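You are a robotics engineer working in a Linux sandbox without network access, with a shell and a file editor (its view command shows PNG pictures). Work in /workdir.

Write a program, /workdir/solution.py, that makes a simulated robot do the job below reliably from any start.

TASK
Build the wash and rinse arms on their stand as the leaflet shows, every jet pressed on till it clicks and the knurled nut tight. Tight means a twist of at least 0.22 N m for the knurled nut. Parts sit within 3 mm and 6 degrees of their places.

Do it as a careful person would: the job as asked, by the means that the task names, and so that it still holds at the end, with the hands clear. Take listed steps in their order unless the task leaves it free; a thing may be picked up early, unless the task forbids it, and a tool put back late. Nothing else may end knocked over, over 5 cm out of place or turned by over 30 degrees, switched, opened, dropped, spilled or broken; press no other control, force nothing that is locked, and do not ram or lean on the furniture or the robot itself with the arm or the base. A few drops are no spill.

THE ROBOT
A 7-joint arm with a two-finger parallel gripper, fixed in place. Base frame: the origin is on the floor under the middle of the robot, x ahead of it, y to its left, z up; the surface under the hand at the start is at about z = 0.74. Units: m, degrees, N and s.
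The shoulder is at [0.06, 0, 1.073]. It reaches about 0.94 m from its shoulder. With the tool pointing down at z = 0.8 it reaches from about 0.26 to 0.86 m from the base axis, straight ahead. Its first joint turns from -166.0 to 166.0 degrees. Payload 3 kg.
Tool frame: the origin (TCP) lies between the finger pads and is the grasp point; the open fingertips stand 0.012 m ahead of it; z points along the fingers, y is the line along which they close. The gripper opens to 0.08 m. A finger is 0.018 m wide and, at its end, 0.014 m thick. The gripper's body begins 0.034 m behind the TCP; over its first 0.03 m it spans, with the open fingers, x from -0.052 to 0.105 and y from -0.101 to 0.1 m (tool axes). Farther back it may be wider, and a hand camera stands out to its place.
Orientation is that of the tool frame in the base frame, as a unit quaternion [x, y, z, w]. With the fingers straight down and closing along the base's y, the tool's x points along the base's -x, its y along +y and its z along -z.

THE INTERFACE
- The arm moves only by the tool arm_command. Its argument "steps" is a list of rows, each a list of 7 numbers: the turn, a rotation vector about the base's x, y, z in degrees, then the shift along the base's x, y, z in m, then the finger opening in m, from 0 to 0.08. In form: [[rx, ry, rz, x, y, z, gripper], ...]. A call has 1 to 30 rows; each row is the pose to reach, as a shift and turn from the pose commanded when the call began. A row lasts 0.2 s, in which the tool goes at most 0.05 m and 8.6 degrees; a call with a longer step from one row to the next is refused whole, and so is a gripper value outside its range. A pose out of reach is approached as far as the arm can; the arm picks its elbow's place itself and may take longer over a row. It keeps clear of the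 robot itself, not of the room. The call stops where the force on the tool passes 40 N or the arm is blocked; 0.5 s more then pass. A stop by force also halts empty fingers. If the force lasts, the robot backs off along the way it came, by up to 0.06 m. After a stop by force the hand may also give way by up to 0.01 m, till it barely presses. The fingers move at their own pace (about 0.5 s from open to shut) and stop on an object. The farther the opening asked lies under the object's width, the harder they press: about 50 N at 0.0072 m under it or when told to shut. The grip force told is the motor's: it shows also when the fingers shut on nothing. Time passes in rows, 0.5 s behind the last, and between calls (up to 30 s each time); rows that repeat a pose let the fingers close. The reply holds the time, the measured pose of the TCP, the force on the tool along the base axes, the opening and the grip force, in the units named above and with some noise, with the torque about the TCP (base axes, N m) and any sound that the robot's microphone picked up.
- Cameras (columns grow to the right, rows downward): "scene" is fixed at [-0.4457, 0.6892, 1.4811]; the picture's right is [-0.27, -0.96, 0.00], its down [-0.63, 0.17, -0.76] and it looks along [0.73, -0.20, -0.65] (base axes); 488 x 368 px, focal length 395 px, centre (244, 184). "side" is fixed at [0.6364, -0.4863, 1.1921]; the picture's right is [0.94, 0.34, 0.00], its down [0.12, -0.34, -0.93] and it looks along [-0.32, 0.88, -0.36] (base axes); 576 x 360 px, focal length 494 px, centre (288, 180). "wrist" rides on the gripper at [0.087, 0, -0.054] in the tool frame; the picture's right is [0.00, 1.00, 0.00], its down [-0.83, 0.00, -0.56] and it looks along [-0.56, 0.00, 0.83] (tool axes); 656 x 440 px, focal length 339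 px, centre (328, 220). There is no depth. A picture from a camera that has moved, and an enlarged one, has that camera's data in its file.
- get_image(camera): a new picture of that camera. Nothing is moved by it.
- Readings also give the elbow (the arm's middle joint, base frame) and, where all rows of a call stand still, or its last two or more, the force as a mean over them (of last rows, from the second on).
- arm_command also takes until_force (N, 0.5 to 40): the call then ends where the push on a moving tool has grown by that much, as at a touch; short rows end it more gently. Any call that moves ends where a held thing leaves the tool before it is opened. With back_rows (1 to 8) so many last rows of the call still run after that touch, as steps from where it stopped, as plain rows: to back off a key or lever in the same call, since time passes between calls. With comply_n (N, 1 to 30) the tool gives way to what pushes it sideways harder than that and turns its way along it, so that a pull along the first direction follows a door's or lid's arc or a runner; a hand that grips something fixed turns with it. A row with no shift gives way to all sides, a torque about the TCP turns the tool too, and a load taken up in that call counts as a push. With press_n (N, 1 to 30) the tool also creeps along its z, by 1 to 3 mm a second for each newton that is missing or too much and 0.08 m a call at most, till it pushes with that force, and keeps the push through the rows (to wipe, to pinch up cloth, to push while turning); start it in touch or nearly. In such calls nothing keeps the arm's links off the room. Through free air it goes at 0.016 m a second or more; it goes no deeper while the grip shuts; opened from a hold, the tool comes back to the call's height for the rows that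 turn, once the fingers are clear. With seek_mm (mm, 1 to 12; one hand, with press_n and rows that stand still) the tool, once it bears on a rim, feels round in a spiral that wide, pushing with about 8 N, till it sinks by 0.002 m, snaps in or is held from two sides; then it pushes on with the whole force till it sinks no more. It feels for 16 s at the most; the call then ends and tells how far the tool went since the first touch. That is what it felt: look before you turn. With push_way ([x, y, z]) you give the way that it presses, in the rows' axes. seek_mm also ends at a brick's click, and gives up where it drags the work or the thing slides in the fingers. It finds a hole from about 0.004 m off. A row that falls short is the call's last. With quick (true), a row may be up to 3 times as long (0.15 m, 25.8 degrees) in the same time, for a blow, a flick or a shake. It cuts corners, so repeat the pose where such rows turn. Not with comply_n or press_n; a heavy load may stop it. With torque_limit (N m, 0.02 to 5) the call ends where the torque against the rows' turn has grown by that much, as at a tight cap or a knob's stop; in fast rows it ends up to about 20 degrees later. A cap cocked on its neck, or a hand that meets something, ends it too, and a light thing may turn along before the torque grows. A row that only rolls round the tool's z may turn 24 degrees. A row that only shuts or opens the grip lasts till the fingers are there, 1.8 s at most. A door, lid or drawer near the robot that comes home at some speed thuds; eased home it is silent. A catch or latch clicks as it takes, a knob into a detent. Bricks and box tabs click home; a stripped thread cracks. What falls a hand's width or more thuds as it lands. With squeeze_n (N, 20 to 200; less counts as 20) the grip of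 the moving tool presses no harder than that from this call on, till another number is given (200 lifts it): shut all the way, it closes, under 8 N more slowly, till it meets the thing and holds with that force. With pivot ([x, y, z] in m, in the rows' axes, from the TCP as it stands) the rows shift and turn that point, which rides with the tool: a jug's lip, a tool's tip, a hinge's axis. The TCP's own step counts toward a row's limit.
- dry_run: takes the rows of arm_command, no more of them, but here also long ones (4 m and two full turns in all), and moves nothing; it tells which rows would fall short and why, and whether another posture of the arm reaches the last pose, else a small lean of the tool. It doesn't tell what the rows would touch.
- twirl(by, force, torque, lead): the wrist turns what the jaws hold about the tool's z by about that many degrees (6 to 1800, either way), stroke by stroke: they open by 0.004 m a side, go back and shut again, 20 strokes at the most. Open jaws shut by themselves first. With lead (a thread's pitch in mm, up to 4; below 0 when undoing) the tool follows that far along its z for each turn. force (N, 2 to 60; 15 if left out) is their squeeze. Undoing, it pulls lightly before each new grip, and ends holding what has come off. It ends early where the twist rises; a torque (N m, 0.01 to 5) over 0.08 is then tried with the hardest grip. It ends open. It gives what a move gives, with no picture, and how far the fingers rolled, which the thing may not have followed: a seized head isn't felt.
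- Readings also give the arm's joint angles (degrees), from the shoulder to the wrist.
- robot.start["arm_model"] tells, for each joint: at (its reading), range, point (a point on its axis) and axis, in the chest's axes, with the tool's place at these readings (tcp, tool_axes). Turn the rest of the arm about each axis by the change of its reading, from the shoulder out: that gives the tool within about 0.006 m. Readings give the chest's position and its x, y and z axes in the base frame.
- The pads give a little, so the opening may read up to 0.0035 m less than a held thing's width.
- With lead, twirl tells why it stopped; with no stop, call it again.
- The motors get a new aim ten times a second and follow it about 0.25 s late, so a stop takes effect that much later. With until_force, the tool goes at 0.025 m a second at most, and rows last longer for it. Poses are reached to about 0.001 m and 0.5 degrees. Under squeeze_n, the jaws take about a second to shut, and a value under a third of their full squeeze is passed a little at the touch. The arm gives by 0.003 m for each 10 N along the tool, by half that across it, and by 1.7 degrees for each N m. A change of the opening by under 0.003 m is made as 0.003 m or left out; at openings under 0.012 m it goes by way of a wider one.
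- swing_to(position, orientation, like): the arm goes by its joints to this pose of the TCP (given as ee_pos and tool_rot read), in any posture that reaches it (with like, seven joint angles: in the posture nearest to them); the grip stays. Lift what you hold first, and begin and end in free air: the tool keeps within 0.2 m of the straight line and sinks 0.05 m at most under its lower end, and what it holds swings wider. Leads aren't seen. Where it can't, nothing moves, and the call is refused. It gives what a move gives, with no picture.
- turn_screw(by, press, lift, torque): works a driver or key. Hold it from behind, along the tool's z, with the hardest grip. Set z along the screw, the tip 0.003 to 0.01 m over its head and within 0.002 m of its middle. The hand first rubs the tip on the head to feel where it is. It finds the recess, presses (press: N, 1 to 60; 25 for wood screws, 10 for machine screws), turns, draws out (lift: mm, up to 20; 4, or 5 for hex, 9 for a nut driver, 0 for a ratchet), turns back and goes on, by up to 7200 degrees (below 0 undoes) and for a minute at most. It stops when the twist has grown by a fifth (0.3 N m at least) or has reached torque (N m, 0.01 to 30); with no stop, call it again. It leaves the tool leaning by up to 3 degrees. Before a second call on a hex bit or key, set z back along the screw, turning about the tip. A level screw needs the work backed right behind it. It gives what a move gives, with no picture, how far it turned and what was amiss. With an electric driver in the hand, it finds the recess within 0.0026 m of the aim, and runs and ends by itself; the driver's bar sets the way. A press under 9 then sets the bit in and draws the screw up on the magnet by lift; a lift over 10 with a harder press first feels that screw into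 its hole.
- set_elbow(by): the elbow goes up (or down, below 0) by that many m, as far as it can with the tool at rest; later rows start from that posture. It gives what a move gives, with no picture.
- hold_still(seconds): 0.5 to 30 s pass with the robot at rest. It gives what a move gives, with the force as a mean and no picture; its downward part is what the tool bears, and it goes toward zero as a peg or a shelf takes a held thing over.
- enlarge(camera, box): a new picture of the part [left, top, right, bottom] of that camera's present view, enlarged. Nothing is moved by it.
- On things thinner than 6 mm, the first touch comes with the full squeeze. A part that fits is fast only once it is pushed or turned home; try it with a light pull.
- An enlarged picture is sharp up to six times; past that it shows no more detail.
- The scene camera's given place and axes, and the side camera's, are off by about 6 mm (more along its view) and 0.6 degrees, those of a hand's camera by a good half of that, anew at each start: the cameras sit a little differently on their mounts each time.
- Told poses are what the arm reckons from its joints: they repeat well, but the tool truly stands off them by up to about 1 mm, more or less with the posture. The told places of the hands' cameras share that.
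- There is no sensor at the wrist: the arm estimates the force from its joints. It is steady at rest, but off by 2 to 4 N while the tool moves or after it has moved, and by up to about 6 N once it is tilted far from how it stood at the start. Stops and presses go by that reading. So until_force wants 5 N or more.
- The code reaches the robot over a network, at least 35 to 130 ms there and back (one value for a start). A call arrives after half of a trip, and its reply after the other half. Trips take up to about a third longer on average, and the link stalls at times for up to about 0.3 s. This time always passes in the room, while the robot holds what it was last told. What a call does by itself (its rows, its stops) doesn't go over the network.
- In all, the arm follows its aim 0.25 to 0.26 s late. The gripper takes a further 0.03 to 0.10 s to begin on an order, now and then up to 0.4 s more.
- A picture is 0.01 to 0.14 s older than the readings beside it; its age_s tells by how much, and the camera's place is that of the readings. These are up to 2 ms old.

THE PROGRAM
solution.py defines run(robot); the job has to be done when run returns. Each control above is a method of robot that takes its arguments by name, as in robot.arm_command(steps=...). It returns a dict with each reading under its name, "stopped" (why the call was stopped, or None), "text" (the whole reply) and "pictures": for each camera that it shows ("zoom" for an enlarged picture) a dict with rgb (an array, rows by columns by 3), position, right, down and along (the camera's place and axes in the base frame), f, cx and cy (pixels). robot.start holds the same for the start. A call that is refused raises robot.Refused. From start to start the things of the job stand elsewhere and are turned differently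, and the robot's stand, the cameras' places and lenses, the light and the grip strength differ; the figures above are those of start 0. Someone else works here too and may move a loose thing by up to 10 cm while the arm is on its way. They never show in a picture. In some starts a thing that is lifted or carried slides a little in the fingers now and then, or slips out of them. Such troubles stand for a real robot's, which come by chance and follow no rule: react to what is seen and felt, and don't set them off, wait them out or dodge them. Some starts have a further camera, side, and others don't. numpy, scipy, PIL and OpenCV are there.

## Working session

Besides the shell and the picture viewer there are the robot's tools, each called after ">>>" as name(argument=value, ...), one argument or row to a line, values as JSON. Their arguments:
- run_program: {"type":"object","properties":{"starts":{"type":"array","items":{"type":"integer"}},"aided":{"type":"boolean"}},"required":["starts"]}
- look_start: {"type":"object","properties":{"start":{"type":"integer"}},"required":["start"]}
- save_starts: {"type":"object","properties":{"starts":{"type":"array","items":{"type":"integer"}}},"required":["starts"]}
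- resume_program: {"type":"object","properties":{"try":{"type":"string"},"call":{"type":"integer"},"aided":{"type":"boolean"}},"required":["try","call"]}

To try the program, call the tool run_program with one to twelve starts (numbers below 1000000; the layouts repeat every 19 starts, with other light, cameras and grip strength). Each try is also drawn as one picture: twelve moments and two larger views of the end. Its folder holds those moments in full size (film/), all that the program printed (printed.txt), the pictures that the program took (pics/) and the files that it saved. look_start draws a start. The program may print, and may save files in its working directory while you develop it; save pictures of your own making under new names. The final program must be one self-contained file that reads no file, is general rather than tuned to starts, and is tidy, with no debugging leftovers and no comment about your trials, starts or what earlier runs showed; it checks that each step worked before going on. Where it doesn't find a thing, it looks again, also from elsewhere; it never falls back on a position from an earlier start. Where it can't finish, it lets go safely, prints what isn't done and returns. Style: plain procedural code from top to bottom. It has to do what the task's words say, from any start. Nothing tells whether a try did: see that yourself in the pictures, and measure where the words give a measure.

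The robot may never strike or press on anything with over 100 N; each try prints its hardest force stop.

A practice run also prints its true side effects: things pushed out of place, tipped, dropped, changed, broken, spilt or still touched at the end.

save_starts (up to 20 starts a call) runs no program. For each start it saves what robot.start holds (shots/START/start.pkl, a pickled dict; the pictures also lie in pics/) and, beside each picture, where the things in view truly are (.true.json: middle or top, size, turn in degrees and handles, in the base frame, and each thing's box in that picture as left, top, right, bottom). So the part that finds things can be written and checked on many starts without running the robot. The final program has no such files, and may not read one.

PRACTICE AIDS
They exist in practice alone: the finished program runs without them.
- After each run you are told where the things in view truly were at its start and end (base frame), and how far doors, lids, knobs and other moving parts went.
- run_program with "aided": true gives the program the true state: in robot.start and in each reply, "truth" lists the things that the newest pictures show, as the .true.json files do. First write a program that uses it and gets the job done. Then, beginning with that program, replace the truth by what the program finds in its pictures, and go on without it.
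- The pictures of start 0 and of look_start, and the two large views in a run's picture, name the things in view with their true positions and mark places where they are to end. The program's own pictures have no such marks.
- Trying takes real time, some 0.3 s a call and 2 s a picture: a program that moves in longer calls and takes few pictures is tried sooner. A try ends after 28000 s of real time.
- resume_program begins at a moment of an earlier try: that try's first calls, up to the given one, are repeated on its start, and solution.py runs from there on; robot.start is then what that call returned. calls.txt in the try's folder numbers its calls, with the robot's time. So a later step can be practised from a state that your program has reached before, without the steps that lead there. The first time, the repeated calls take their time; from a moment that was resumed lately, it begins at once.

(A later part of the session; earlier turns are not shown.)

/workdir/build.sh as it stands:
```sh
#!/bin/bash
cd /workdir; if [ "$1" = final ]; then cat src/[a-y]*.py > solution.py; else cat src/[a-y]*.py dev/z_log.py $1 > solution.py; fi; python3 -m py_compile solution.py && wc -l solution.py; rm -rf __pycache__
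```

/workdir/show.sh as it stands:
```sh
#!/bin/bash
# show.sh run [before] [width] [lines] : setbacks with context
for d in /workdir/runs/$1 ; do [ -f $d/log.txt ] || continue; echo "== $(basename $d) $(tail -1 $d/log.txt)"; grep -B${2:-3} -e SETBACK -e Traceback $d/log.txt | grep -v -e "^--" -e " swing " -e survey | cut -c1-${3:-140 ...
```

```bash
cd /workdir && cat src/e_scene.py src/f_parts.py
```

```text
# ---------------------------------------------------------------- finding the stand

def colours(view):
    """The smoothed red, green and blue of a view."""
    return np.moveaxis(softened(view)[0] + 4, 2, 0)


def steel_blue(view):
    red, green, blue = colours(view)
    return (blue > 1.45 * red) & (green > 1.15 * red) & (blue > 1.1 * green) & (blue < 2 * green)


def spot_stand(job, views):
    """Likely poses of the stand, from the blue crosses in the views, with a score each."""
    area = make_area(shift(z=job.table), (-500, 1000), (-950, 950), 5)
    points = grid(np.arange(-170, 171, 5), np.arange(-145, 146, 5), [0])[:, :2]
    outside = np.minimum((abs(points) - (144, 25)).max(1), (abs(points) - (25, 120)).max(1))
    weight = (outside < 0) / np.sum(outside < 0) - 0.7 * (outside > 10) / np.sum(outside > 10)
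    found = []
    for view in views:
        layer = np.nan_to_num(flatten(view, steel_blue(view), area, 12))
        found += sweep(area, [layer], points, lambda yaw: [weight], range(0, 180, 4))
    return sorted(found, key=lambda entry: -entry[0])


def facing(stand, direction):
    """Of the stand's two like poses, the one whose y axis is nearer to that direction."""
    return stand if abs(wrap(heading(stand[:3, 1]) - direction)) < 90 else stand @ spin("z", 180)


def viewpoint(job, target, distance, side, tilt):
    """The tool pose that has the camera look at a target, from the robot's side turned by side."""
    tool = pointing((0, 0, 0), bearing(job, target) + 180 + side, tilt)
    return frame(target - carry(tool @ job.mount, (0, 0, distance))) @ tool


def sighting(view, found, jitter):
    """A fit in the camera's frame, with weights that allow for the jitter of the tool's pose."""
    lever = np.eye(6)
    lever[:3, 3:] = np.radians(np.cross(np.eye(3), (found.pose - view.tool)[:3, 3])).T
    spread = inv(found.firmness) + lever @ np.diag(np.repeat(jitter, 3) ** 2) @ lever.T
    return view.tool, inv(view.pose) @ found.pose, np.linalg.cholesky(inv(spread)).T


def find_pads(views):
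    """The tool's pose as the pads show it."""
    tool, marks = views[0].tool, finger_marks(views[0].width)
    fits = [fit(marks, tool @ shift(z=z), views, (1.5, 1, 0.6), (1, 1, 2, 0.01, 0.01, 0.01), tool[:3, :3])
            for z in np.arange(-9, 9.1, 1.5)]
    return best_of(fits)


def calibrate(job, stand_looks, finger_looks):
    """Finds how the wrist camera really sits, and the stand's pose, from looks at stand and fingers."""
    views, told_mount = sum(stand_looks + finger_looks, []), job.told_mount

    def told_misses(x):
        tools = [nudge(view.told, x[:6]) @ inv(nudge(told_mount, x[6:])) for view in views]
        return np.concatenate([difference(tool, view.read) * [1, 1, 1, 5, 5, 5]
                               for tool, view in zip(tools, views)] + [0.02 * x])

    def mount_misses(x):
        camera, stand = nudge(job.told_mount, x[:6]), nudge(job.stand, np.r_[x[6:9], 0, 0, x[9]])
        misses = [weights @ difference(tool @ camera @ seen, stand) for tool, seen, weights in stands]
        misses += [difference(tool @ camera @ seen, tool)[:3] / 0.2 for tool, seen in pads]
        return np.concatenate(misses + [x[:6] / [5, 5, 5, 0.4, 0.4, 0.4], [(stand[2, 3] - TABLE) / 3]])

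    x = least_squares(told_misses, np.zeros(12)).x
    job.told_error, job.told_mount = x[:6], nudge(told_mount, x[6:])
    for reaches in ((12, 8, 5, 3, 1.5, 1), (2, 1, 0.7), (1, 0.7, 0.5)):
        stands, pads = [], []
        for view in views:
            place_view(job, view)
        for group in stand_looks:
            found = fit(STAND, job.stand, group, reaches, (10, 10, 10, 2, 2, 3))
            if found.score > 0.4:
                stands.append(sighting(group[0], found, (0.2, 0.04)))
        if len(stands) < 3:
            raise Setback("the stand isn't seen clearly")
        for group in finger_looks if reaches[0] < 3 else ():
            found = find_pads(group)
            if found.score > 0.6:
                pads.append((group[0].tool, inv(group[0].pose) @ found.pose))
        x = least_squares(mount_misses, np.zeros(10), loss="soft_l1").x
        job.mount, job.stand = nudge(job.told_mount, x[:6]), nudge(job.stand, np.r_[x[6:9], 0, 0, x[9]])
    job.table = job.stand[2, 3]


def place_of(job, step):
    """A step's place on the stand, given how the arms that are on it have settled."""
    model, carrier, place = step
    return job.arms[carrier.name] @ place if carrier else job.arms.get(model.name, place)


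def built(job, stand=None):
    """The stand and the parts on it, each with its pose."""
    stand = job.stand if stand is None else stand
    return [(STAND, stand)] + [(step[0], stand @ place_of(job, step)) for step in STEPS[:job.done]]


def coming(job, stand):
    """The next part in its place, where it may already be."""
    return [(step[0], stand @ place_of(job, step)) for step in STEPS[job.done:job.done + 1]]


def fit_stand(job, views, guess, reaches, slack):
    """Fits the stand and the parts on it as one, but for what the next part may hide."""
    parts, guess = built(job, np.eye(4)), at_height(guess, job.table)
    whole = shape([solid for model, pose in parts for solid in placed(model, pose)],
                  [(carry(pose, loop), side) for model, pose in parts for loop, side in model.lines], STAND.floor)
    return fit(whole, guess, views, reaches, slack, others=coming(job, guess))


def search_stand(job):
    """Looks from high up, where the fixed cameras suggest and then all round, till the stand shows."""
    cameras = [camera for camera in job.robot.start["pictures"] if camera != "wrist"]
    views = [make_view(job.robot.get_image(camera=camera)["pictures"][camera]) for camera in cameras]
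    targets = [pose[:3, 3] for _, pose in spot_stand(job, views + look(job))]
    targets += [carry(spin("z", angle), (600, 0, job.table)) for angle in range(90, -91, -30)]
    move(job, at_height(job.aim, max(job.aim[2, 3], job.table + 150)), 45)
    move(job, aloft(job, job.aim, UPRIGHT), 45)
    for target in targets:
        if not swing(job, viewpoint(job, target, 480, 0, 8)):
            continue
        views = look(job)
        _, guess = spot_stand(job, views)[0]
        guess = facing(guess, bearing(job, guess[:3, 3]) if job.stand is None else heading(job.stand[:3, 1]))
        slack = (15, 15, 8 if job.home is None else 1, 0.001, 0.001, 5)
        fits = [fit_stand(job, views, guess @ frame(offset), (10, 6, 4, 3, 2), slack)
                for offset in grid(range(-24, 25, 12), range(-24, 25, 12), [0])]
        found = best_of(fits)
        if found.score > 0.42:
            job.stand = found.pose
            return views
    raise Setback("the stand isn't in sight")


def start_up(job):
    """Finds the stand, and calibrates the wrist camera on it and on the fingers."""
    stand_looks, finger_looks = [search_stand(job)], []
    for distance, side, tilt in ((270, 120, -10), (250, 55, 15), (270, -10, -15), (250, -70, 15)):
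        stand_looks.append(go_look(job, carry(job.stand, (0, 0, 45)), distance, side, tilt, 150))
    for width in (25, 60):
        set_opening(job, width)
        finger_looks.append(look(job, job.aim[:3, 3], width + 15))
    calibrate(job, [group for group in stand_looks if group], finger_looks)
    job.home = job.stand


def track_stand(job, views):
    """Brings the stand's pose up to date. Tells whether it is still about where it was."""
    found = fit_stand(job, views, job.stand, (5, 3, 1.5, 1), (3, 3, 0.4, 0.001, 0.001, 1))
    if found.score < 0.36:
        return False
    job.stand = fit(STAND, found.pose, views, (1.2, 0.9, 0.7), (1, 1, 0.3, 0.001, 0.001, 0.5),
                    others=built(job, found.pose)[1:] + coming(job, found.pose)).pose
    return True


def find_stand(job):
    """Looks whether the stand is in its place, and finds it anew if it isn't."""
    if job.setbacks % 3 == 2:  # a close look can be fooled, so now and then begin from high up
        search_stand(job)
    for side in (0, 50, -50):
        if track_stand(job, go_look(job, carry(job.stand, (0, 0, 45)), 280, side, 0, 200)):
            return
        search_stand(job)
    raise Setback("the stand isn't seen clearly")


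# ---------------------------------------------------------------- finding the parts

def mats(job):
    return [thing for thing in job.furniture if thing[0] is MAT]


def obstacles(job, without=None):
    """The convex solids of all that is known to be on the table."""
    things = built(job) + job.furniture
    things += [(part.model, part.pose) for part in job.loose if part is not without and part.exact]
    solids = []
    for model, pose in things:
        solids += [thinned(solid) for solid in placed(model, pose)]
    for part in job.loose:
        if part is not without and not part.exact:
            reach = part.model.radius + 4
            solids.append(carry(part.pose, lathe([(reach, 0), (reach, part.model.half + 3)], corners=10)))
    return solids


def surface(job, points):
    """The height of the table, mat, pedestal or stand's foot under each point."""
    height = np.full(np.shape(points)[:-1], job.table)
    for model, pose in job.furniture[1:] + [(STAND, job.stand)]:
        for solid in model.solids[:2]:
            over = (abs(carry(inv(pose), points)[..., :2]) < solid.max(0)[:2]).all(-1)
            height = np.maximum(height, over * carry(pose, solid)[:, 2].max())
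    return height


def in_sight(job, room, tool, target, beyond):
    """Whether the camera's line of sight is free from beyond that far off the target."""
    eye = (tool @ job.mount)[:3, 3]
    sight = np.linspace(target + beyond * unit(eye - target), eye, 24)
    return clearance(room, np.eye(4), np.c_[sight, np.full(len(sight), 4)]) > 0


def go_look(job, target, distance, side, tilt, size=None):
    """Looks at a target from as near to the wanted viewpoint as the hand can get."""
    room, hand = make_room(job, obstacles(job)), hand_points(job.opening)
    changes = grid((0, 40, 80, 130), (0, -20, 20, -40, 40), (0, -15, 15, -30))
    for farther, aside, tipped in changes[np.argsort(norm(changes / (2, 1, 1), axis=1), kind="stable")]:
        tool = viewpoint(job, target, distance + farther, side + aside, tilt + tipped)
        if (in_sight(job, room, tool, target, 45) and clearance(room, tool, hand) > 15
                and reachable(job, room, tool) is not None and travel(job, tool)):
            return look(job, None if size is None else target, size)
    return []


def hide(views, things):
    """Masks these things in the views."""
    for view in views:
        for model, pose in things:
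            view.blind |= cover(view, placed(model, pose), 1)


def find_furniture(job, views, area):
    """The leaflet, by its lower edge, and the two mats."""
    behind = make_area(job.home, (-500, 500), (100, 420), 2.5)
    _, pose = spot_rim(views, grid((-210, 210), [0], [5.5]), behind, np.arange(-45, 45), 1)[0]
    leaflet = fit(LEAFLET, pose, views, (20, 12, 6, 4, 2.5, 1.5), (20, 5, 0.01, 0.001, 0.001, 2), pose[:3, :3])
    job.furniture = [(LEAFLET, leaflet.pose)] + [thing for thing in job.furniture if thing[0] is PEDESTAL]
    hide(views, job.furniture[:1] + built(job))
    for _, pose in spot_rim(views, MAT.solids[0][[1, 3, 7, 5]], area, np.arange(0, 180, 2), 2):
        mat = fit(MAT, pose, views, (6, 4, 2.5, 1.5), (5, 5, 0.01, 0.001, 0.001, 2))
        job.furniture.append((MAT, mat.pose))


def find_arm(model, views, area):
    middle, sketch = shift(z=8 + model.half), shape(model.solids, [(model.rim, 1)], floor=0)
    spots = spot_rim(views, carry(middle, model.rim), area, np.arange(0, 180, 2), 5)
    fits = [fit(sketch, pose @ middle, views, (6, 4, 2.5, 1.5), (8, 5, 4, 3, 4, 2), pose[:3, :3])
            for _, pose in spots]
    return best_of(fits)


def tones(image):
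    """Brightness, red less green and blue less green, as logarithms."""
    return np.log(image + 15.0) @ [[1 / 3, 1, 0], [1 / 3, -1, -1], [1 / 3, 0, 1]]


def table_maps(views, area, height):
    """Maps of the colour, of how it stands out from its surroundings, and of the edges."""
    backgrounds = []
    for view in views:
        span = 52 * view.f * -view.pose[2, 2] / (view.pose[2, 3] - area.corner[2, 3])
        backgrounds.append(cv2.medianBlur(view.rgb, 2 * int(span / 2) + 1))
    images = [softened(view)[0] for view in views]
    contrast = [np.log((image + 15) / (background + 15.0)) for image, background in zip(images, backgrounds)]
    return Record(area=area, height=height, tone=mosaic(views, map(tones, images), area, height),
                  odd=np.minimum(norm(mosaic(views, contrast, area, height), axis=2) / 0.8, 1),
                  edges=edge_maps(views, area, height))


def spot_round(job, model, maps, count):
    """The places that are most like a round part in colour and outline, with a score each."""
    tint, spread = model.tint
    likeness = maps.odd * np.exp(-0.5 * (((maps.tone - job.table_tone - tint) / spread) ** 2).sum(2))
    radius = round(model.radius / maps.area.cell)
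    steps = np.arange(-3 * radius, 3 * radius + 1) * maps.area.cell / model.radius
    offsets = steps + 1j * steps[:, None]
    disc, around = abs(offsets) < 1, abs(abs(offsets) - 2.35) < 0.65
    rim = (abs(abs(offsets) - 1.15) < 0.35) * np.exp(2j * np.angle(offsets))
    roundness = cv2.filter2D(maps.edges[0], -1, rim.real) + cv2.filter2D(maps.edges[1], -1, rim.imag)
    score = (cv2.filter2D(likeness, -1, disc / disc.sum()) * np.maximum(roundness, 0) / abs(rim).sum()
             * np.exp(-3 * cv2.filter2D(maps.odd, -1, around / around.sum())))
    return [(score[row, column], carry(maps.area.corner, (column * maps.area.cell, row * maps.area.cell, 0)))
            for column, row in peaks(score, 4 * radius - 1, count)]


def beside(point, places):
    return any(norm((place - point)[:2]) < 15 for place in places)


def behind_leaflet(job, point):
    x, y, _ = carry(inv(job.furniture[0][1]), point)
    return abs(x) < 240 and y > 0


def list_parts(job, views):
    """Works out what lies where from views of the whole table."""
    area = make_area(job.home, (-600, 600), (-340, 420), 2.5)
    find_furniture(job, views, area)
    wanted = [model for model, _, _ in STEPS[job.done:]]
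    known, job.loose = job.loose, []
    for model in (LONG_ARM, SHORT_ARM):
        if model in wanted:
            found = find_arm(model, views, area)
            job.loose.append(Record(model=model, pose=found.pose, exact=True))
            hide(views, [(model, found.pose)])
    maps = table_maps(views, make_area(job.home, (-600, 600), (-340, 420), 2), 14)
    job.table_tone = np.median(maps.tone[maps.tone[..., 0] > 0], axis=0)
    for model in (RED_JET, BLUE_JET, NUT, BLACK_JET, WASHER, BUSH):
        spots = spot_round(job, model, maps, 10) if model in wanted else []
        before = [part.pose[:3, 3] for part in known if part.model is model]
        taken = [part.pose[:3, 3] for part in job.loose] + [place for kind, place in job.barren if kind is model]
        spots = [(score * (1 + 2 * beside(point, before)), point) for score, point in spots
                 if score > 0.012 and not beside(point, taken) and not behind_leaflet(job, point)]
        spots.sort(key=lambda spot: -spot[0])
        for _, point in spots[:wanted.count(model)]:
            point[2] = surface(job, point) + model.half + 8 * (model is WASHER)
            job.loose.append(Record(model=model, pose=frame(point), exact=False))


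def survey(job):
    """Looks over the whole table, from other sides each time."""
    job.surveys += 1
    sides, views = np.array((-45, 0, 45)) + (-15, 0, 20)[job.surveys % 3], []
    for k, x in enumerate((-330, 0, 330)):
        for side in sides[::(-1) ** k]:
            views += go_look(job, carry(job.home, (x, 10, 0)), 430, side, 8)
    list_parts(job, views)


def upright(model, pose):
    """The like pose of a turned part that has its y axis level and, if both ends are alike, z up."""
    if model.family == "arm":
        return pose
    if model.family == "collar" and lean(pose) > 90:
        pose = pose @ spin("x", 180)
    return frame(pose[:3, 3]) @ spin("z", heading(pose[:3, 2])) @ spin("y", lean(pose))


def first_guesses(job, part, looks, thorough):
    """Poses from which to start matching a part."""
    model, centre = part.model, part.pose[:3, 3]
    if model.family == "arm":
        return [part.pose] + [level(part.pose) @ shift(x) @ spin("x", roll) @ spin("y", pitch)
                              for x in (-5, 5) for roll in (-15, 0, 15) for pitch in (-2, 2)]
    area, spots = make_area(shift(*centre[:2], job.table), (-75, 75), (-75, 75), 1.5), [(0, centre)]
    for height in model.half + np.array((0, 4, 8, 16)):
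        maps = table_maps([group[0] for group in looks], area, height)
        spots += [(score, point + (0, 0, height)) for score, point in spot_round(job, model, maps, 4)
                  if norm((point - centre)[:2]) < 22]
    points = [max(spots, key=lambda spot: spot[0])[1]]
    points += [np.r_[points[0][:2], surface(job, points[0]) + model.half], centre]
    if thorough:
        points += list(np.r_[centre[:2], job.table + model.half] + grid((-8, 0, 8), (-8, 0, 8), (0, 8)))
    points = [point for k, point in enumerate(points) if all(norm(point - other) > 3 for other in points[:k])]
    return [frame(point) @ spin("z", yaw) @ spin("y", rest) for point in points for rest in model.rests
            for yaw in range(0, 360, 36 if 30 < rest < 180 else 90 if rest % 180 else 360)]


def match_part(job, part, looks, thorough):
    """The best match for a part in close views, and how far it leads a match that lies otherwise."""
    model = part.model
    views = sum(looks, []) if model.family == "arm" else [group[1] for group in looks]
    fits = [fit(model, guess, views, (5, 3.5, 2.2), (5, 5, 5, 15, 15, 15))
            for guess in first_guesses(job, part, looks, thorough)]
    fits = [fit(model, found.pose, views, (2, 1.5, 1, 0.7), (2, 2, 2, 10, 10, 10), others=mats(job))
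            for found in sorted(fits, key=lambda found: -found.score)[:8]]
    for found in fits:
        found.pose = upright(model, found.pose)
        points = part_points(model, found.pose)[:, :3]
        gap = np.min(points[:, 2] - surface(job, points))
        found.score -= 0.03 * np.clip(abs(gap) - 1.5, 0, 4) * (model is not WASHER)
    best = best_of(fits)
    rivals = [found.score for found in fits if found.pose[:3, 2] @ best.pose[:3, 2] < 0.94
              and (model.family != "collar" or found.pose[:3, 2] @ best.pose[:3, 2] > -0.94)]
    return best, best.score - max(rivals, default=0)


def mistaken(job, model, pose, views):
    """Whether this is a jet with the colour of another kind."""
    if model.family != "jet":
        return False
    pixels = np.vstack([view.rgb[cover(view, placed(model, pose))] for view in views])
    hue = (np.median(tones(pixels), axis=0) - job.table_tone)[1:]
    return model is not min((BLACK_JET, RED_JET, BLUE_JET), key=lambda jet: norm(hue - jet.tint[0][1:]))


def examine(job, part):
    """Finds a loose part's exact pose from close by."""
    distance, size = (260, 170) if part.model.family == "arm" else (180, 70)
    looks, found = [], None
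    for side, tilt in ((-50, -10), (50, 5), (130, 0), (-130, 0), (0, 20)):
        group = go_look(job, part.pose[:3, 3], distance, side + 7 * (job.surveys % 3), tilt, size)
        if not group:
            continue
        looks.append(group)
        if len(looks) > 1:
            found, lead = match_part(job, part, looks, False)
            if found.score < 0.5:
                found, lead = match_part(job, part, looks, True)
            if (found.score > 0.4 and lead > 0.08) or (found.score < 0.2 and len(looks) > 2):
                break
    if not found or found.score < 0.3 or mistaken(job, part.model, found.pose, looks[0]):
        job.barren.append((part.model, part.pose[:3, 3]))
        raise Setback(f"no {part.model.name} lies where one was seen")
    part.pose, part.exact = found.pose, True
```

```bash
cd /workdir && cat dev/z_log.py && ./build.sh
```

```text
import pickle as _pickle, time as _time, traceback as _tb
_L = open('log.txt', 'w'); _J = []; _N = [0, 0]
np.set_printoptions(suppress=True, precision=1, linewidth=200)
def _log(*a):
    print('%3d %5.0f' % (_N[0], _J[0].reading['time_s'] if _J else 0), *a, file=_L, flush=True)
def _wrap(name, after=None, before=None):
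    f = globals()[name]
    def g(*a, **k):
        c = before(*a, **k) if before else None
        r = f(*a, **k)
        if after: after(r, c, *a, **k)
        return r
    globals()[name] = g
def _rel(p): return (inv(_J[0].stand) @ p)[:3, 3]
def _pic(tag, views, items):
    ims = []
    for v in views:
        im = v.rgb[:, :, ::-1].copy()
        for k, (m, p) in enumerate(items):
            b, v.blind = v.blind, np.zeros_like(v.blind)
            P, _ = outline(m, p, v, 5); v.blind = b
            for u in project(v, P): cv2.circle(im, (int(u[0]*8-4), int(u[1]*8-4)), 5, [(0,255,255),(255,0,255),(0,255,0)][k%3], -1, cv2.LINE_AA, 3)
        ims.append(im)
    _N[1] += 1
    if ims: cv2.imwrite('d%03d_%s.jpg' % (_N[1], tag.replace(' ', '_')), np.hstack(ims))
    return 'd%03d' % _N[1]
class _Robot:
    def __init__(s, r): s._r = r; s.start = r.start; s.Refused = r.Refused
    def __getattr__(s, n):
        f = getattr(s._r, n)
        def g(**k):
            _N[0] += 1; r = f(**k)
            if r.get('heard') or r.get('stopped'): _log('   <', n, r.get('heard') or '', (r.get('stopped') or '').split('; the comm')[0].replace('the force on the tool changed by as much as was asked', 'touch').replace('stopped in ', '')[:70], 'z%.1f' % (1000*r['ee_pos'][2]-_J[0].table), r['wrist_force'], r.get('fingers rolled', ''))
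            return r
        return g
_fits = []
_wrap('fit', lambda r, c, m, p, v, *a, **k: (_fits.append((m, p, v, r)), _fits.__delitem__(slice(0, -40))))
_wrap('begin', lambda r, c, *a: _J.append(r))
_wrap('calibrate', lambda r, c, job, *a: _log('cal', job.stand[:3, 3], '%.1f' % heading(job.stand[:3, 0]), difference(job.mount, job.told_mount)))
_wrap('survey', lambda r, c, job: _log('survey', ' '.join('%s(%.0f,%.0f)' % (p.model.name[:3], *_rel(p.pose)[:2]) for p in job.loose)))
_last = {}
def _m(r, c, job, part, looks, th): _last['m'] = (r, looks); _log(' match', part.model.name, len(looks), th, '%.2f+%.2f' % (r[0].score, r[1]), _rel(r[0].pose), 'lean %.0f' % lean(r[0].pose), _pic('match', [g[1] for g in looks[-2:]], [(part.model, r[0].pose)]) if r[0].score < .5 else '')
_wrap('match_part', _m)
_wrap('plan_grasp', lambda r, c, job, part, s: _log(' grasp cost %.0f' % r.cost, attitude(r.tool), (inv(r.tool) @ part.pose)[:3, 3], 'open %.0f' % r.opening, r.ready, 'BLIND' * r.blind, job.done, 'cpu %.1f' % (_time.process_time() - c)), lambda *a: _time.process_time())
_wrap('pick', lambda r, c, job, part, g: _log(' picked sc %.2f' % _fits[-1][3].score, difference(_fits[-1][3].pose, part.pose), 'w %.1f' % job.held.width))
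def _g(r, c, job, views):
    tight = _fits[-19][3].score; best = max(f[3].score for f in _fits[-18:])
    _log(' grip %.2f/%.2f' % (tight, best), difference(job.held.pose, c), _pic('grip', views[1:], [(job.held.model, views[0].tool @ job.held.pose)]))
_wrap('check_grip', _g, lambda job, v: job.held.pose)
def _s(r, c, job, step, views):
    t = seat(job, step)[0]
    if job.held: _log(' seat', r, ' '.join('%.2f' % f[3].score for f in _fits[-(5 if step[1] else 2):]), difference(t, c), _pic('seat', views[1:], built(job)))
_wrap('sight_seat', _s, lambda job, step, v: seat(job, step)[0])
_wrap('sight_nipple', lambda r, c, arm, t, v: _log(' nipple %.2f' % max(f[3].score for f in _fits[-15:]), (inv(t) @ r)[:2, 3]))
_wrap('thread_on', lambda r, c, job, step, tool, e: _log(' threaded at', (inv(level(tool)) @ r)[:2, 3], 'yaw', attitude(tool)))
_wrap('plan_set_down', lambda r, c, job: _log(' set down', _rel(r), attitude(r), 'lean %.0f' % lean(r @ job.held.pose), 'cpu %.1f' % (_time.process_time() - c)), lambda *a: _time.process_time())
_wrap('release', None, lambda job, *a: _log(' release z%.1f' % (tool_pose(job)[2, 3] - job.table), job.reading['wrist_force'], np.round(job.reading['joint angles'])))
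def _f(r, c, job, step):
    if r is None: _log(' seated None', _pic('none', _fits[-1][2][-2:], [(step[0], seat(job, step)[0])]))
    else:
        sc = [f[3].score for f in _fits if f[3].pose is r][0]
        _log(' seated %.2f' % sc, difference(r, seat(job, step)[0]), _pic('seated', _fits[-1][2][-1:], [(step[0], r)]))
_wrap('find_seated', _f)
_wrap('follow', lambda r, c, job, path, **k: job.opening == 0 and len(path) == 4 and _last.setdefault('p', []).append('%.0f/%.0f' % (job.reading['wrist_force'][2], norm(job.reading['wrist_force'][:2]))))
_wrap('press_jet', lambda r, c, *a: _log(' press', *_last.pop('p', [])))
_wrap('search_stand', lambda r, c, job: _log('stand found', job.stand[:3, 3], '%.2f' % max(f[3].score for f in _fits[-25:])))
_M = {k: v for k, v in globals().items() if isinstance(v, Record) and hasattr(v, 'solids')}
def _dump(job, step):
    _log('STEP', job.done + 1, step[0].name, step[2][:3, 3])
    def plain(o):
        if isinstance(o, Record):
            k = next((k for k, v in _M.items() if v is o), None)
            return {'_model': k} if k else {'_rec': {a: plain(b) for a, b in vars(o).items() if a not in ('robot', 'reading')}}
        return type(o)(plain(x) for x in o) if type(o) in (list, tuple) else o
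    _pickle.dump(plain(job), open('job%d.pkl' % _N[0], 'wb'))
def _undump(o):
    if isinstance(o, dict) and ('_model' in o or '_rec' in o): return _M[o['_model']] if '_model' in o else Record(**{a: _undump(b) for a, b in o['_rec'].items()})
    return type(o)(_undump(x) for x in o) if type(o) in (list, tuple) else o
_wrap('build_step', None, _dump)
_wrap('swing', lambda r, c, job, t: _log('  swing', r, c, 'to', np.round(job.reading['joint angles'])), lambda job, t: np.round(job.reading['joint angles']))
_wrap('track_stand', lambda r, c, job, v: (not r or _fits[-2][3].score < .42 or norm(difference(job.stand, c)[:2]) > 2) and _log('  track', r, '%.2f' % _fits[-1 - r][3].score, len(v), difference(_fits[-1][3].pose, c)), lambda job, v: job.stand)
_wrap('travel', lambda r, c, job, g: (_time.process_time() - c > 1.5 or not r and _last.get('t') != _N[0]) and not _last.update(t=_N[0]) and _log('  travel', r, _rel(g), attitude(g), np.round(job.reading['joint angles']), 'cpu %.1f' % (_time.process_time() - c)), lambda *a: _time.process_time())
_init = Setback.__init__
def _sb(s, why): _init(s, why); _log('SETBACK', why)
Setback.__init__ = _sb
_run = run
def run(robot):
    try: _run(_Robot(robot))
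    except Exception: _log(_tb.format_exc()); print(_tb.format_exc()[-900:])
    _log('END cpu %.0f' % _time.process_time())
1806 solution.py
```

>>> run_program(
  starts=[1010,1024],
)

```text
start 1010: the program ran to its end; ended at 1559 s after 1008 calls; force stops 0; side effects: none; picture: runs/032_start1010/film.png
truly, at the start (base frame, m): spray arm stand middle [0.413, 0.404, 0.792], turned -45.0 degrees; thrust washer middle [0.332, 0.658, 0.758], turned -45.0 degrees; long wash arm middle [0.158, 0.656, 0.76], turned 45.0 degrees; spacer bush middle [0.705, 0.294, 0.759], turned -28.0 degrees; short rinse arm middle [0.655, 0.158, 0.758], turned 45.0 degrees; thrust washer middle [0.658, 0.332, 0.758], turned -45.0 degrees; black wash jet middle [0.165, 0.534, 0.757], turned -52.0 degrees; black wash jet middle [0.245, 0.606, 0.757], turned 143.0 degrees; black wash jet middle [0.294, 0.576, 0.757], turned 33.0 degrees; black wash jet middle [0.189, 0.431, 0.749], turned 47.0 degrees; black wash jet middle [0.19, 0.497, 0.757], turned 23.0 degrees; black wash jet middle [0.192, 0.558, 0.757], turned 118.0 degrees; red drive jet middle [0.299, 0.725, 0.757], turned 127.0 degrees; red drive jet middle [0.351, 0.756, 0.749], turned -7.0 degrees; blue rinse jet middle [0.704, 0.13, 0.748], turned -120.0 degrees; blue rinse jet middle [0.484, 0.105, 0.756], turned -18.0 degrees
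truly, at the end (base frame, m): spray arm stand middle [0.413, 0.404, 0.792], turned -45.0 degrees; thrust washer middle [0.413, 0.404, 0.828], turned -171.0 degrees; long wash arm middle [0.413, 0.405, 0.787], turned -45.0 degrees; spacer bush middle [0.413, 0.404, 0.802], turned -61.0 degrees; short rinse arm middle [0.413, 0.404, 0.823], turned 45.0 degrees; thrust washer middle [0.413, 0.405, 0.772], turned -85.0 degrees; black wash jet middle [0.333, 0.485, 0.801], turned 142.0 degrees; black wash jet middle [0.38, 0.438, 0.801], turned -22.0 degrees; black wash jet middle [0.493, 0.325, 0.801], turned 68.0 degrees; black wash jet middle [0.47, 0.348, 0.801], turned 58.0 degrees; black wash jet middle [0.446, 0.371, 0.801], turned 30.0 degrees; black wash jet middle [0.357, 0.461, 0.801], turned -75.0 degrees; red drive jet middle [0.518, 0.3, 0.801], turned 133.0 degrees; red drive jet middle [0.309, 0.509, 0.801], turned 123.0 degrees; blue rinse jet middle [0.374, 0.365, 0.835], turned -100.0 degrees; blue rinse jet middle [0.487, 0.478, 0.835], turned 121.0 degrees
Step 3: the black jet has been moved
Step 13: the fingers met something beside the blue jet
Step 14: the fingers met something beside the blue jet
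Step 15: the fingers met something beside the blue jet
Step 16: the fingers met something beside the blue jet
All parts are on, and the nut is tight.

start 1024: the program ran to its end; ended at 1352 s after 899 calls; force stops 0; side effects: none; picture: runs/032_start1024/film.png
truly, at the start (base frame, m): spray arm stand middle [0.416, 0.402, 0.792], turned -48.0 degrees; thrust washer middle [0.332, 0.658, 0.758], turned -45.0 degrees; long wash arm middle [0.158, 0.656, 0.76], turned 45.0 degrees; spacer bush middle [0.727, 0.279, 0.759], turned 45.0 degrees; short rinse arm middle [0.623, 0.116, 0.758], turned 49.0 degrees; thrust washer middle [0.647, 0.336, 0.758], turned -44.0 degrees; black wash jet middle [0.208, 0.592, 0.757], turned 33.0 degrees; black wash jet middle [0.218, 0.449, 0.749], turned -88.0 degrees; black wash jet middle [0.035, 0.603, 0.749], turned -60.0 degrees; black wash jet middle [0.219, 0.536, 0.757], turned 65.0 degrees; black wash jet middle [0.175, 0.445, 0.757], turned -22.0 degrees; black wash jet middle [0.25, 0.493, 0.749], turned 47.0 degrees; red drive jet middle [0.369, 0.74, 0.749], turned 126.0 degrees; red drive jet middle [0.257, 0.685, 0.757], turned 74.0 degrees; blue rinse jet middle [0.618, 0.198, 0.756], turned -123.0 degrees; blue rinse jet middle [0.505, 0.198, 0.756], turned 51.0 degrees
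truly, at the end (base frame, m): spray arm stand middle [0.416, 0.402, 0.792], turned -48.0 degrees; thrust washer middle [0.415, 0.402, 0.828], turned -120.0 degrees; long wash arm middle [0.415, 0.402, 0.787], turned -47.0 degrees; spacer bush middle [0.416, 0.402, 0.802], turned 12.0 degrees; short rinse arm middle [0.415, 0.401, 0.823], turned 43.0 degrees; thrust washer middle [0.415, 0.402, 0.772], turned -80.0 degrees; black wash jet middle [0.384, 0.437, 0.801], turned -128.0 degrees; black wash jet middle [0.447, 0.368, 0.801], turned -160.0 degrees; black wash jet middle [0.339, 0.485, 0.801], turned 153.0 degrees; black wash jet middle [0.47, 0.343, 0.801], turned 60.0 degrees; black wash jet middle [0.492, 0.319, 0.801], turned -22.0 degrees; black wash jet middle [0.361, 0.461, 0.801], turned -133.0 degrees; red drive jet middle [0.315, 0.511, 0.801], turned -19.0 degrees; red drive jet middle [0.516, 0.293, 0.801], turned 78.0 degrees; blue rinse jet middle [0.375, 0.364, 0.835], turned 178.0 degrees; blue rinse jet middle [0.455, 0.438, 0.835], turned -130.0 degrees
All parts are on, and the nut is tight.
```

```bash
cd /workdir && ./show.sh '032_start1010' 6 170 60; sed -n '/STEP 13/,/STEP 14/p' runs/032_start1010/log.txt | cut -c1-170
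```

```text
== 032_start1010 1008  1559 END cpu 108
119   162  threaded at [0. 0.] yaw [-44.3   0.1   0.4]
120   166  release z50.7 [2.5, -1.6, 0.6] [ 26.  31.  25. 127. -29.  27. -62.]
129   179  seated 0.49 [ 0.5 -0.   0.6  1.8 -1.5  0.5] d006
129   179 STEP 3 black jet [47.   0.  17.5]
135   189  match black jet 2 False 0.81+0.24 [-205.7   39.1   17.2] lean 0 
135   189  grasp cost 4 [-48.6   0.2   0.4] [ 0.  -0.   4.5] open 34 True  2 cpu 0.2
139   193 SETBACK the black jet has been moved
532   722  release z86.8 [3.3, 0.5, 2.3] [ 33.  27.  15. 122. -14.  31.  13.]
540   731  seated 0.55 [-0.5 -0.  -0.1 -0.6 -0.3  0.4] d037
540   731 STEP 13 blue jet [55.  0. 16.]
546   741  match blue jet 2 False 0.84+0.51 [ 155.1 -138.3    7.5] lean 90 
546   741  grasp cost 237 [  8.4 -24.9   0. ] [-2.1 -0.  10.2] open 26 False  12 cpu 1.1
553   751    < arm_command  row 6: touch z23.3 [1.3, 0.9, 3.1] 
553   753 SETBACK the fingers met something beside the blue jet
611   836  press 5/3 11/3 15/3 20/2
615   843  seated 0.84 [-0.1 -0.   0.9  0.6 -0.1  0. ] d040
615   843 STEP 14 blue jet [105.   0.  16.]
621   851  match blue jet 2 False 0.87+0.30 [ 155.5 -137.8    7.4] lean 90 
621   851  grasp cost 235 [  8.7 -24.7   0. ] [ 0.1 -0.   9.1] open 32 False  13 cpu 1.1
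628   861    < arm_command  row 6: touch z23.4 [1.1, -2.8, 3.5] 
628   863 SETBACK the fingers met something beside the blue jet
713   989  seated 0.83 [-0.2  0.1  1.4  0.7  0.5  0. ] d044
713   989 STEP 15 blue jet [-55.   0.  16.]
719   997  match blue jet 2 False 0.84+0.84 [ 154.5 -138.3    7.5] lean 91 
719   997  grasp cost 235 [  8.4 -24.4   0. ] [0.2 0.  9.2] open 32 False  14 cpu 1.2
728  1011    < arm_command  row 6: touch z23.4 [2.5, -1.0, 3.0] 
728  1013 SETBACK the fingers met something beside the blue jet
807  1126  press 4/3 12/4 19/4 24/3 29/3
810  1129  seated 0.85 [ 0.  -0.   0.5  0.5 -0.   0. ] d048
810  1129 STEP 16 blue jet [-105.    0.   16.]
816  1136  match blue jet 2 False 0.88+0.88 [ 155.9 -137.9    7.3] lean 90 
816  1136  grasp cost 235 [  8.9 -24.8   0. ] [0.2 0.  9.3] open 32 False  15 cpu 0.9
823  1146    < arm_command  row 6: touch z23.8 [3.1, -1.3, 1.0] 
823  1148 SETBACK the fingers met something beside the blue jet
540   731 STEP 13 blue jet [55.  0. 16.]
546   741  match blue jet 2 False 0.84+0.51 [ 155.1 -138.3    7.5] lean 90 
546   741  grasp cost 237 [  8.4 -24.9   0. ] [-2.1 -0.  10.2] open 26 False  12 cpu 1.1
553   751    < arm_command  row 6: touch z23.3 [1.3, 0.9, 3.1] 
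553   753 SETBACK the fingers met something beside the blue jet
563   770   swing True [-10. -11.  94. 116.  12.  64.  60.] to [ 80.  11.   2. 104.  -0.  66.  19.]
577   788 survey blu(262,-164) blu(188,-196) blu(158,-136) blu(398,10) nut(262,-114) was(-236,131)
577   788 STEP 13 blue jet [55.  0. 16.]
583   798  match blue jet 2 False 0.91+0.43 [ 186.1 -197.2    9.9] lean 0 
583   798  grasp cost 3 [-107.8    0.1    0. ] [-0.   0.   4.4] open 32 True  12 cpu 0.2
591   808  picked sc 0.82 [-0.1  0.3  0.1 -0.2  0.1  0. ] w 14.4
595   814  grip 0.76/0.81 [-0.2 -0.1 -0.6 -0.   0.5 -0. ] d038
597   814  seat True 0.56 0.53 0.58 0.50 0.58 [ 1.  -0.3  0.5 -0.  -0.   0.2] d039
597   814  nipple 0.71 [-0.3  0.5]
599   818  threaded at [0. 0.] yaw [35.8 -0.8 -0.6]
600   818    < arm_command  row 7: touch z100.7 [2.1, -0.6, 1.6] 
600   820  release z100.7 [2.1, -0.6, 1.6] [  34.   28.   15.  118.  -13.   36. -159.]
610   833    < arm_command snap  z117.7 [-0.3, -2.1, 20.4] 
611   836  press 5/3 11/3 15/3 20/2
615   843  seated 0.84 [-0.1 -0.   0.9  0.6 -0.1  0. ] d040
615   843 STEP 14 blue jet [105.   0.  16.]
```

```bash
cd /workdir && sed -n '/STEP 16/,$p' runs/032_start1010/log.txt | cut -c1-170; ls runs/032_start1010/pics | awk -F_ '$1>=541 && $1<=553' | head -20; grep -n survey runs/032_start1010/log.txt | cut -c1-260
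```

```text
810  1129 STEP 16 blue jet [-105.    0.   16.]
816  1136  match blue jet 2 False 0.88+0.88 [ 155.9 -137.9    7.3] lean 90 
816  1136  grasp cost 235 [  8.9 -24.8   0. ] [0.2 0.  9.3] open 32 False  15 cpu 0.9
823  1146    < arm_command  row 6: touch z23.8 [3.1, -1.3, 1.0] 
823  1148 SETBACK the fingers met something beside the blue jet
833  1166   swing True [ -8. -11.  94. 116.  12.  64.  61.] to [ 80.  11.   2. 104.  -0.  66.  19.]
847  1184 survey blu(158,-135) nut(262,-113) was(-236,131)
847  1184 STEP 16 blue jet [-105.    0.   16.]
853  1195  match blue jet 2 False 0.88+0.31 [ 155.4 -137.2    8.2] lean 90 
853  1195  grasp cost 522 [ 18.9  33.6 -18.1] [-7.6  0.  13.1] open 22 False  15 cpu 0.9
862  1210  picked sc 0.89 [ 0.  -0.1  0.1  0.  -0.   0.1] w 13.7
864  1210  grip 0.84/0.88 [-0.1 -0.2 -0.3 -0.  -0.2 -0. ] d049
864  1210  set down [275.3 -26.   27.2] [ -1.1 -33.   -0. ] lean 22 cpu 0.2
866  1216  release z26.4 [1.4, -1.7, 2.1] [  11.   47.    7.   94.    5.   71. -165.]
875  1232  match blue jet 2 False 0.85+0.48 [270.8 -31.7  18.5] lean 1 
875  1232  grasp cost 4 [-104.    -0.4   -0.7] [0.  0.  4.5] open 32 True  15 cpu 0.2
883  1241  picked sc 0.80 [ 0.2  0.4  0.1 -0.  -0.4  0. ] w 14.1
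886  1244  grip 0.82/0.83 [ 0.6 -0.  -0.2  0.   1.1  0. ] d050
888  1244  seat True 0.65 0.61 0.62 0.62 0.32 [-0.1  1.2  1.   0.   0.   0. ] d051
888  1244  nipple 0.57 [-0.1 -0.1]
890  1248  threaded at [ 0. -0.] yaw [-134.    -0.8    0.1]
891  1248    < arm_command  row 7: touch z101.1 [4.4, -0.3, 3.0] 
891  1251  release z101.1 [4.4, -0.3, 3.0] [ 65.   8. -14. 151.   5.  21.   1.]
903  1266    < arm_command snap  z114.8 [2.1, -2.1, 28.6] 
904  1269  press 3/2 8/4 11/4 18/2 24/2 29/3
907  1271  seated 0.91 [-0.1 -0.7 -1.1  0.8 -0.4 -0. ] d052
907  1271 STEP 17 washer [ 0.   0.  88.5]
913  1279  match washer 2 False 0.77+0.77 [-235.5  122.9   18.6] lean 1 
913  1279  grasp cost 11 [-66.8  -0.8   0.4] [ 0. -0.  6.] open 52 True  16 cpu 0.6
921  1289  picked sc 0.75 [-0.  -0.   0.1 -0.   0.1  0. ] w 34.8
924  1292  grip 0.76/0.79 [-0.7  0.  -0.2 -0.1  0.7  0. ] d053
926  1292  seat True 0.57 0.64 [-0.3 -0.4  0.1 -0.  -0.   0.1] d054
928  1297  threaded at [ 0. -0.] yaw [-129.8   -0.6    0.2]
929  1298  release z100.3 [4.1, -1.2, 2.0] [ 48.  20.   0. 131.  -1.  28.  -1.]
937  1307  seated 0.65 [-0.6 -0.2  0.   2.9 -1.6  0.2] d055
937  1307 STEP 18 nut [ 0.  0. 99.]
944  1317  match nut 2 False 0.56+0.21 [ 263.1 -114.5   15.6] lean 0 
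944  1317  grasp cost 4 [-108.2   -0.4   -0.2] [0.  0.  6.4] open 50 True  17 cpu 0.2
952  1327  picked sc 0.61 [-0.2  0.8  0.1 -0.1 -0.   0. ] w 33.3
955  1330  grip 0.54/0.59 [-0.4 -0.  -0.2  0.1 -0.1 -0. ] d056
957  1330  seat True 0.48 0.69 [-0.1 -0.1 -0.4  0.   0.   0.1] d057
959  1334  threaded at [ 0. -0.] yaw [-129.7   -0.1   -0.2]
959  1334  release z115.5 [2.3, 0.7, 2.0] [ 39.  19.  10. 130.  -6.  31.   3.]
967  1342  seated 0.53 [-0.3  0.   8.8  0.6 -0.8 -0. ] d058
978  1426  seated 0.55 [-0.1 -0.1  4.7  0.5 -0.3 -0. ] d059
989  1509  seated 0.57 [-0.2 -0.   0.4  0.8  0.1 -0. ] d060
993  1516    < twirl  the twist at the wrist rose to the torque asked for z104.8 [3.8, -2.0, 1.4] 83.0
1000  1548  seated 0.57 [-0.1  0.   0.1  0.7  0.2 -0. ] d061
1006  1555  seated 0.54 [-0.2  0.  -0.3  0.8  0.2 -0. ] d062
1008  1559 END cpu 108
541_wrist.json
541_wrist.png
542_zoom.json
542_zoom.png
543_wrist.json
543_wrist.png
544_zoom.json
544_zoom.png
551_wrist.json
551_wrist.png
552_zoom.json
552_zoom.png
4: 43    48 survey lon(-359,-1) sho(347,-4) red(-290,204) red(-308,150) blu(158,-136) blu(262,-162) blu(186,-196) blu(398,8) nut(262,-114) bla(-224,-90) bla(-266,-46) bla(-262,26) bla(-206,40) bla(-268,-82) bla(-180,-138) was(-238,128) was(224,124) bus(284,128
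39:158   221 survey sho(345,-4) red(-290,204) red(-306,148) blu(160,-138) blu(264,-164) blu(400,8) blu(188,-198) nut(262,-114) bla(-224,-90) bla(-268,-82) bla(-266,-46) bla(-260,26) bla(-178,-136) bla(-240,80) was(-236,128) bus(284,126)
176:577   788 survey blu(262,-164) blu(188,-196) blu(158,-136) blu(398,10) nut(262,-114) was(-236,131)
196:650   895 survey blu(262,-164) blu(158,-136) blu(399,8) nut(262,-114) was(-235,129)
222:751  1047 survey blu(160,-138) blu(400,8) nut(262,-114) was(-236,127)
249:847  1184 survey blu(158,-135) nut(262,-113) was(-236,131)
```

View /workdir/runs/032_start1010/film.png

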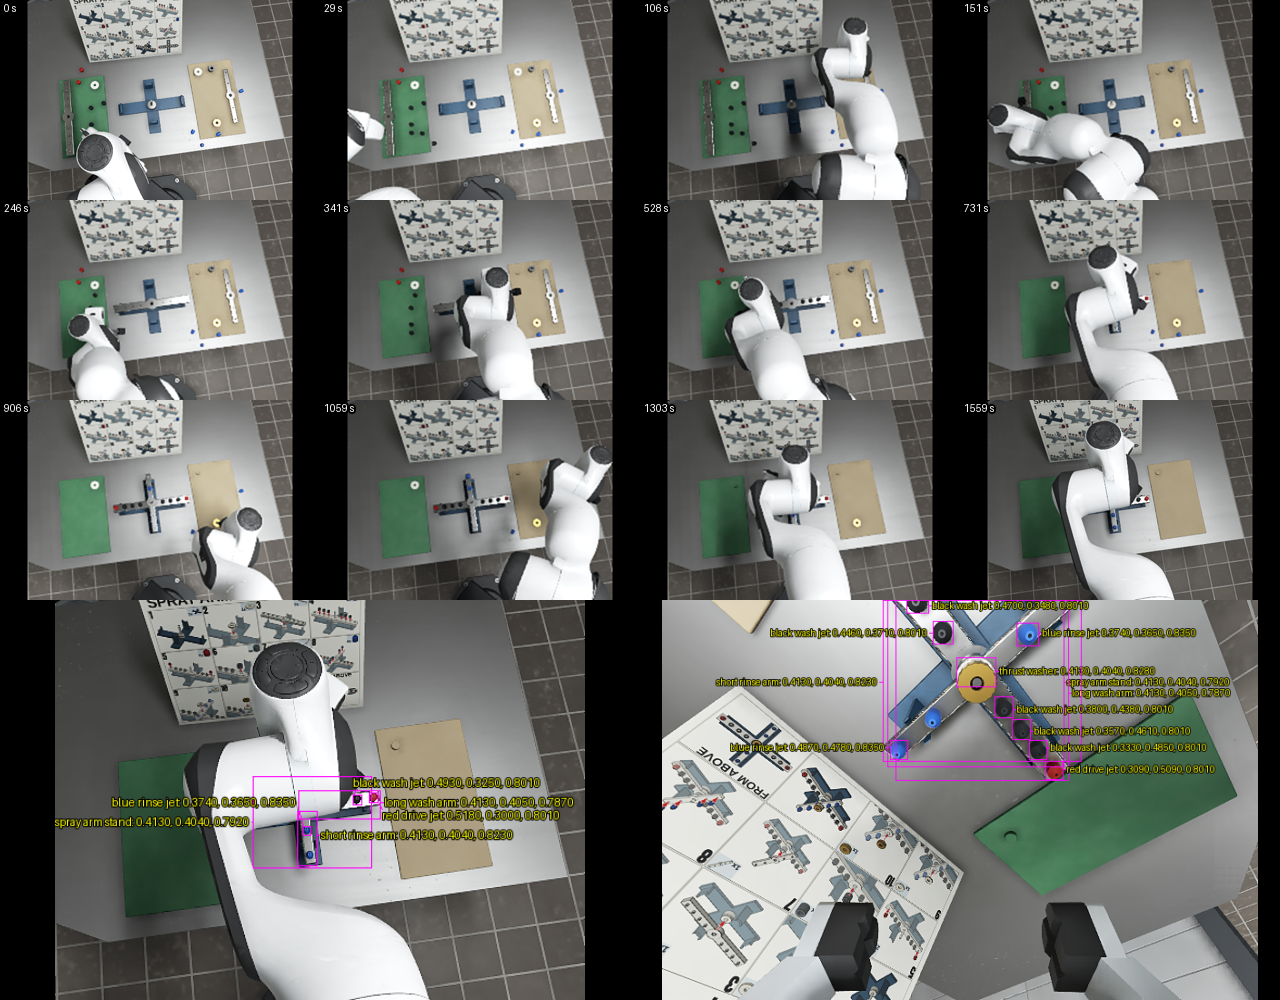

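```bash
cd /workdir && cp solution.py tmp/dev_a.py && cat > solution.py <<'E'
import numpy as np, cv2
def run(robot):
    r = robot.start
    keys = ('ee_pos', 'tool_rot', 'wrist_force', 'wrist_torque', 'joint angles', 'elbow', 'width', 'stopped', 'mean force')
    print({k: r.get(k) for k in keys})
    w = r['width']
    for cam in ('scene', 'wrist'):
        robot.get_image(camera=cam)
    robot.enlarge(camera='scene', box=[200, 120, 420, 300])
    for k in range(6):
        r = robot.arm_command(steps=[[0, 0, 0, 0, 0, -0.0015, w]] * 4)
        print(r['ee_pos'], r.get('mean force'), r['wrist_torque'], r['stopped'])
    robot.get_image(camera='wrist')
    robot.enlarge(camera='scene', box=[200, 120, 420, 300])
E
```

```text
(no output)
```

>>> resume_program(
  try="runs/032_start1010",
  call=553,
)

```text
start 1010: the program ran to its end; ended at 761 s after 11 calls; force stops 0; side effects: arm rinse board is still touched; picture: runs/033_start1010/film.png
truly, at the start (base frame, m): spray arm stand middle [0.413, 0.404, 0.792], turned -45.0 degrees; thrust washer middle [0.332, 0.658, 0.758], turned -45.0 degrees; long wash arm middle [0.158, 0.656, 0.76], turned 45.0 degrees; spacer bush middle [0.705, 0.294, 0.759], turned -28.0 degrees; short rinse arm middle [0.655, 0.158, 0.758], turned 45.0 degrees; thrust washer middle [0.658, 0.332, 0.758], turned -45.0 degrees; black wash jet middle [0.165, 0.534, 0.757], turned -52.0 degrees; black wash jet middle [0.245, 0.606, 0.757], turned 143.0 degrees; black wash jet middle [0.294, 0.576, 0.757], turned 33.0 degrees; black wash jet middle [0.189, 0.431, 0.749], turned 47.0 degrees; black wash jet middle [0.19, 0.497, 0.757], turned 23.0 degrees; black wash jet middle [0.192, 0.558, 0.757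], turned 118.0 degrees; red drive jet middle [0.299, 0.725, 0.757], turned 127.0 degrees; red drive jet middle [0.351, 0.756, 0.749], turned -7.0 degrees; blue rinse jet middle [0.704, 0.13, 0.748], turned -120.0 degrees; blue rinse jet middle [0.484, 0.105, 0.756], turned -18.0 degrees
truly, at the end (base frame, m): spray arm stand middle [0.413, 0.404, 0.792], turned -45.0 degrees; thrust washer middle [0.332, 0.658, 0.758], turned -45.0 degrees; long wash arm middle [0.413, 0.405, 0.787], turned -45.0 degrees; spacer bush middle [0.412, 0.404, 0.802], turned -60.0 degrees; short rinse arm middle [0.413, 0.404, 0.823], turned 46.0 degrees; thrust washer middle [0.412, 0.405, 0.772], turned -85.0 degrees; black wash jet middle [0.333, 0.484, 0.801], turned 143.0 degrees; black wash jet middle [0.38, 0.438, 0.801], turned -22.0 degrees; black wash jet middle [0.493, 0.325, 0.801], turned 68.0 degrees; black wash jet middle [0.469, 0.348, 0.801], turned 58.0 degrees; black wash jet middle [0.446, 0.371, 0.801], turned 30.0 degrees; black wash jet middle [0.356, 0.461, 0.801], turned -75.0 degrees; red drive jet middle [0.518, 0.3, 0.801], turned 133.0 degrees; red drive jet middle [0.308, 0.509, 0.801], turned 124.0 degrees; blue rinse jet middle [0.704, 0.13, 0.748], turned -120.0 degrees; blue rinse jet middle [0.483, 0.103, 0.755], turned -114.0 degrees
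{'ee_pos': [0.4318, 0.1965, 0.7627], 'tool_rot': [0.974, 0.072, -0.215, 0.017], 'wrist_force': [1.3, 0.9, 3.1], 'wrist_torque': [-0.08, 0.12, -0.03], 'joint angles': [13.2, 27.0, 11.7, 133.5, 1.8, 44.0, -165.4], 'elbow': [0.2661, 0.0649, 1.318], 'width': 0.0255, 'stopped': "stopped in row 6: the force on the tool changed by as much as was asked; the commanded pose now lies on the row's line, as far along as the tool got", 'mean force': None}
[0.4319, 0.1967, 0.7625] [-2.08, -0.82, 8.66] [-0.25, 0.13, -0.11] None
[0.4318, 0.1967, 0.7625] [-1.52, 0.34, 11.23] [-0.28, 0.08, -0.12] None
[0.4319, 0.1968, 0.7623] [-4.42, -1.05, 15.13] [-0.4, 0.11, -0.14] None
[0.4318, 0.1968, 0.7622] [-4.4, -0.11, 20.21] [-0.54, 0.06, -0.16] None
[0.432, 0.1969, 0.7621] [-5.38, -0.24, 23.39] [-0.61, 0.06, -0.17] None
[0.432, 0.197, 0.762] [-6.26, -0.53, 26.31] [-0.7, 0.07, -0.17] None
```

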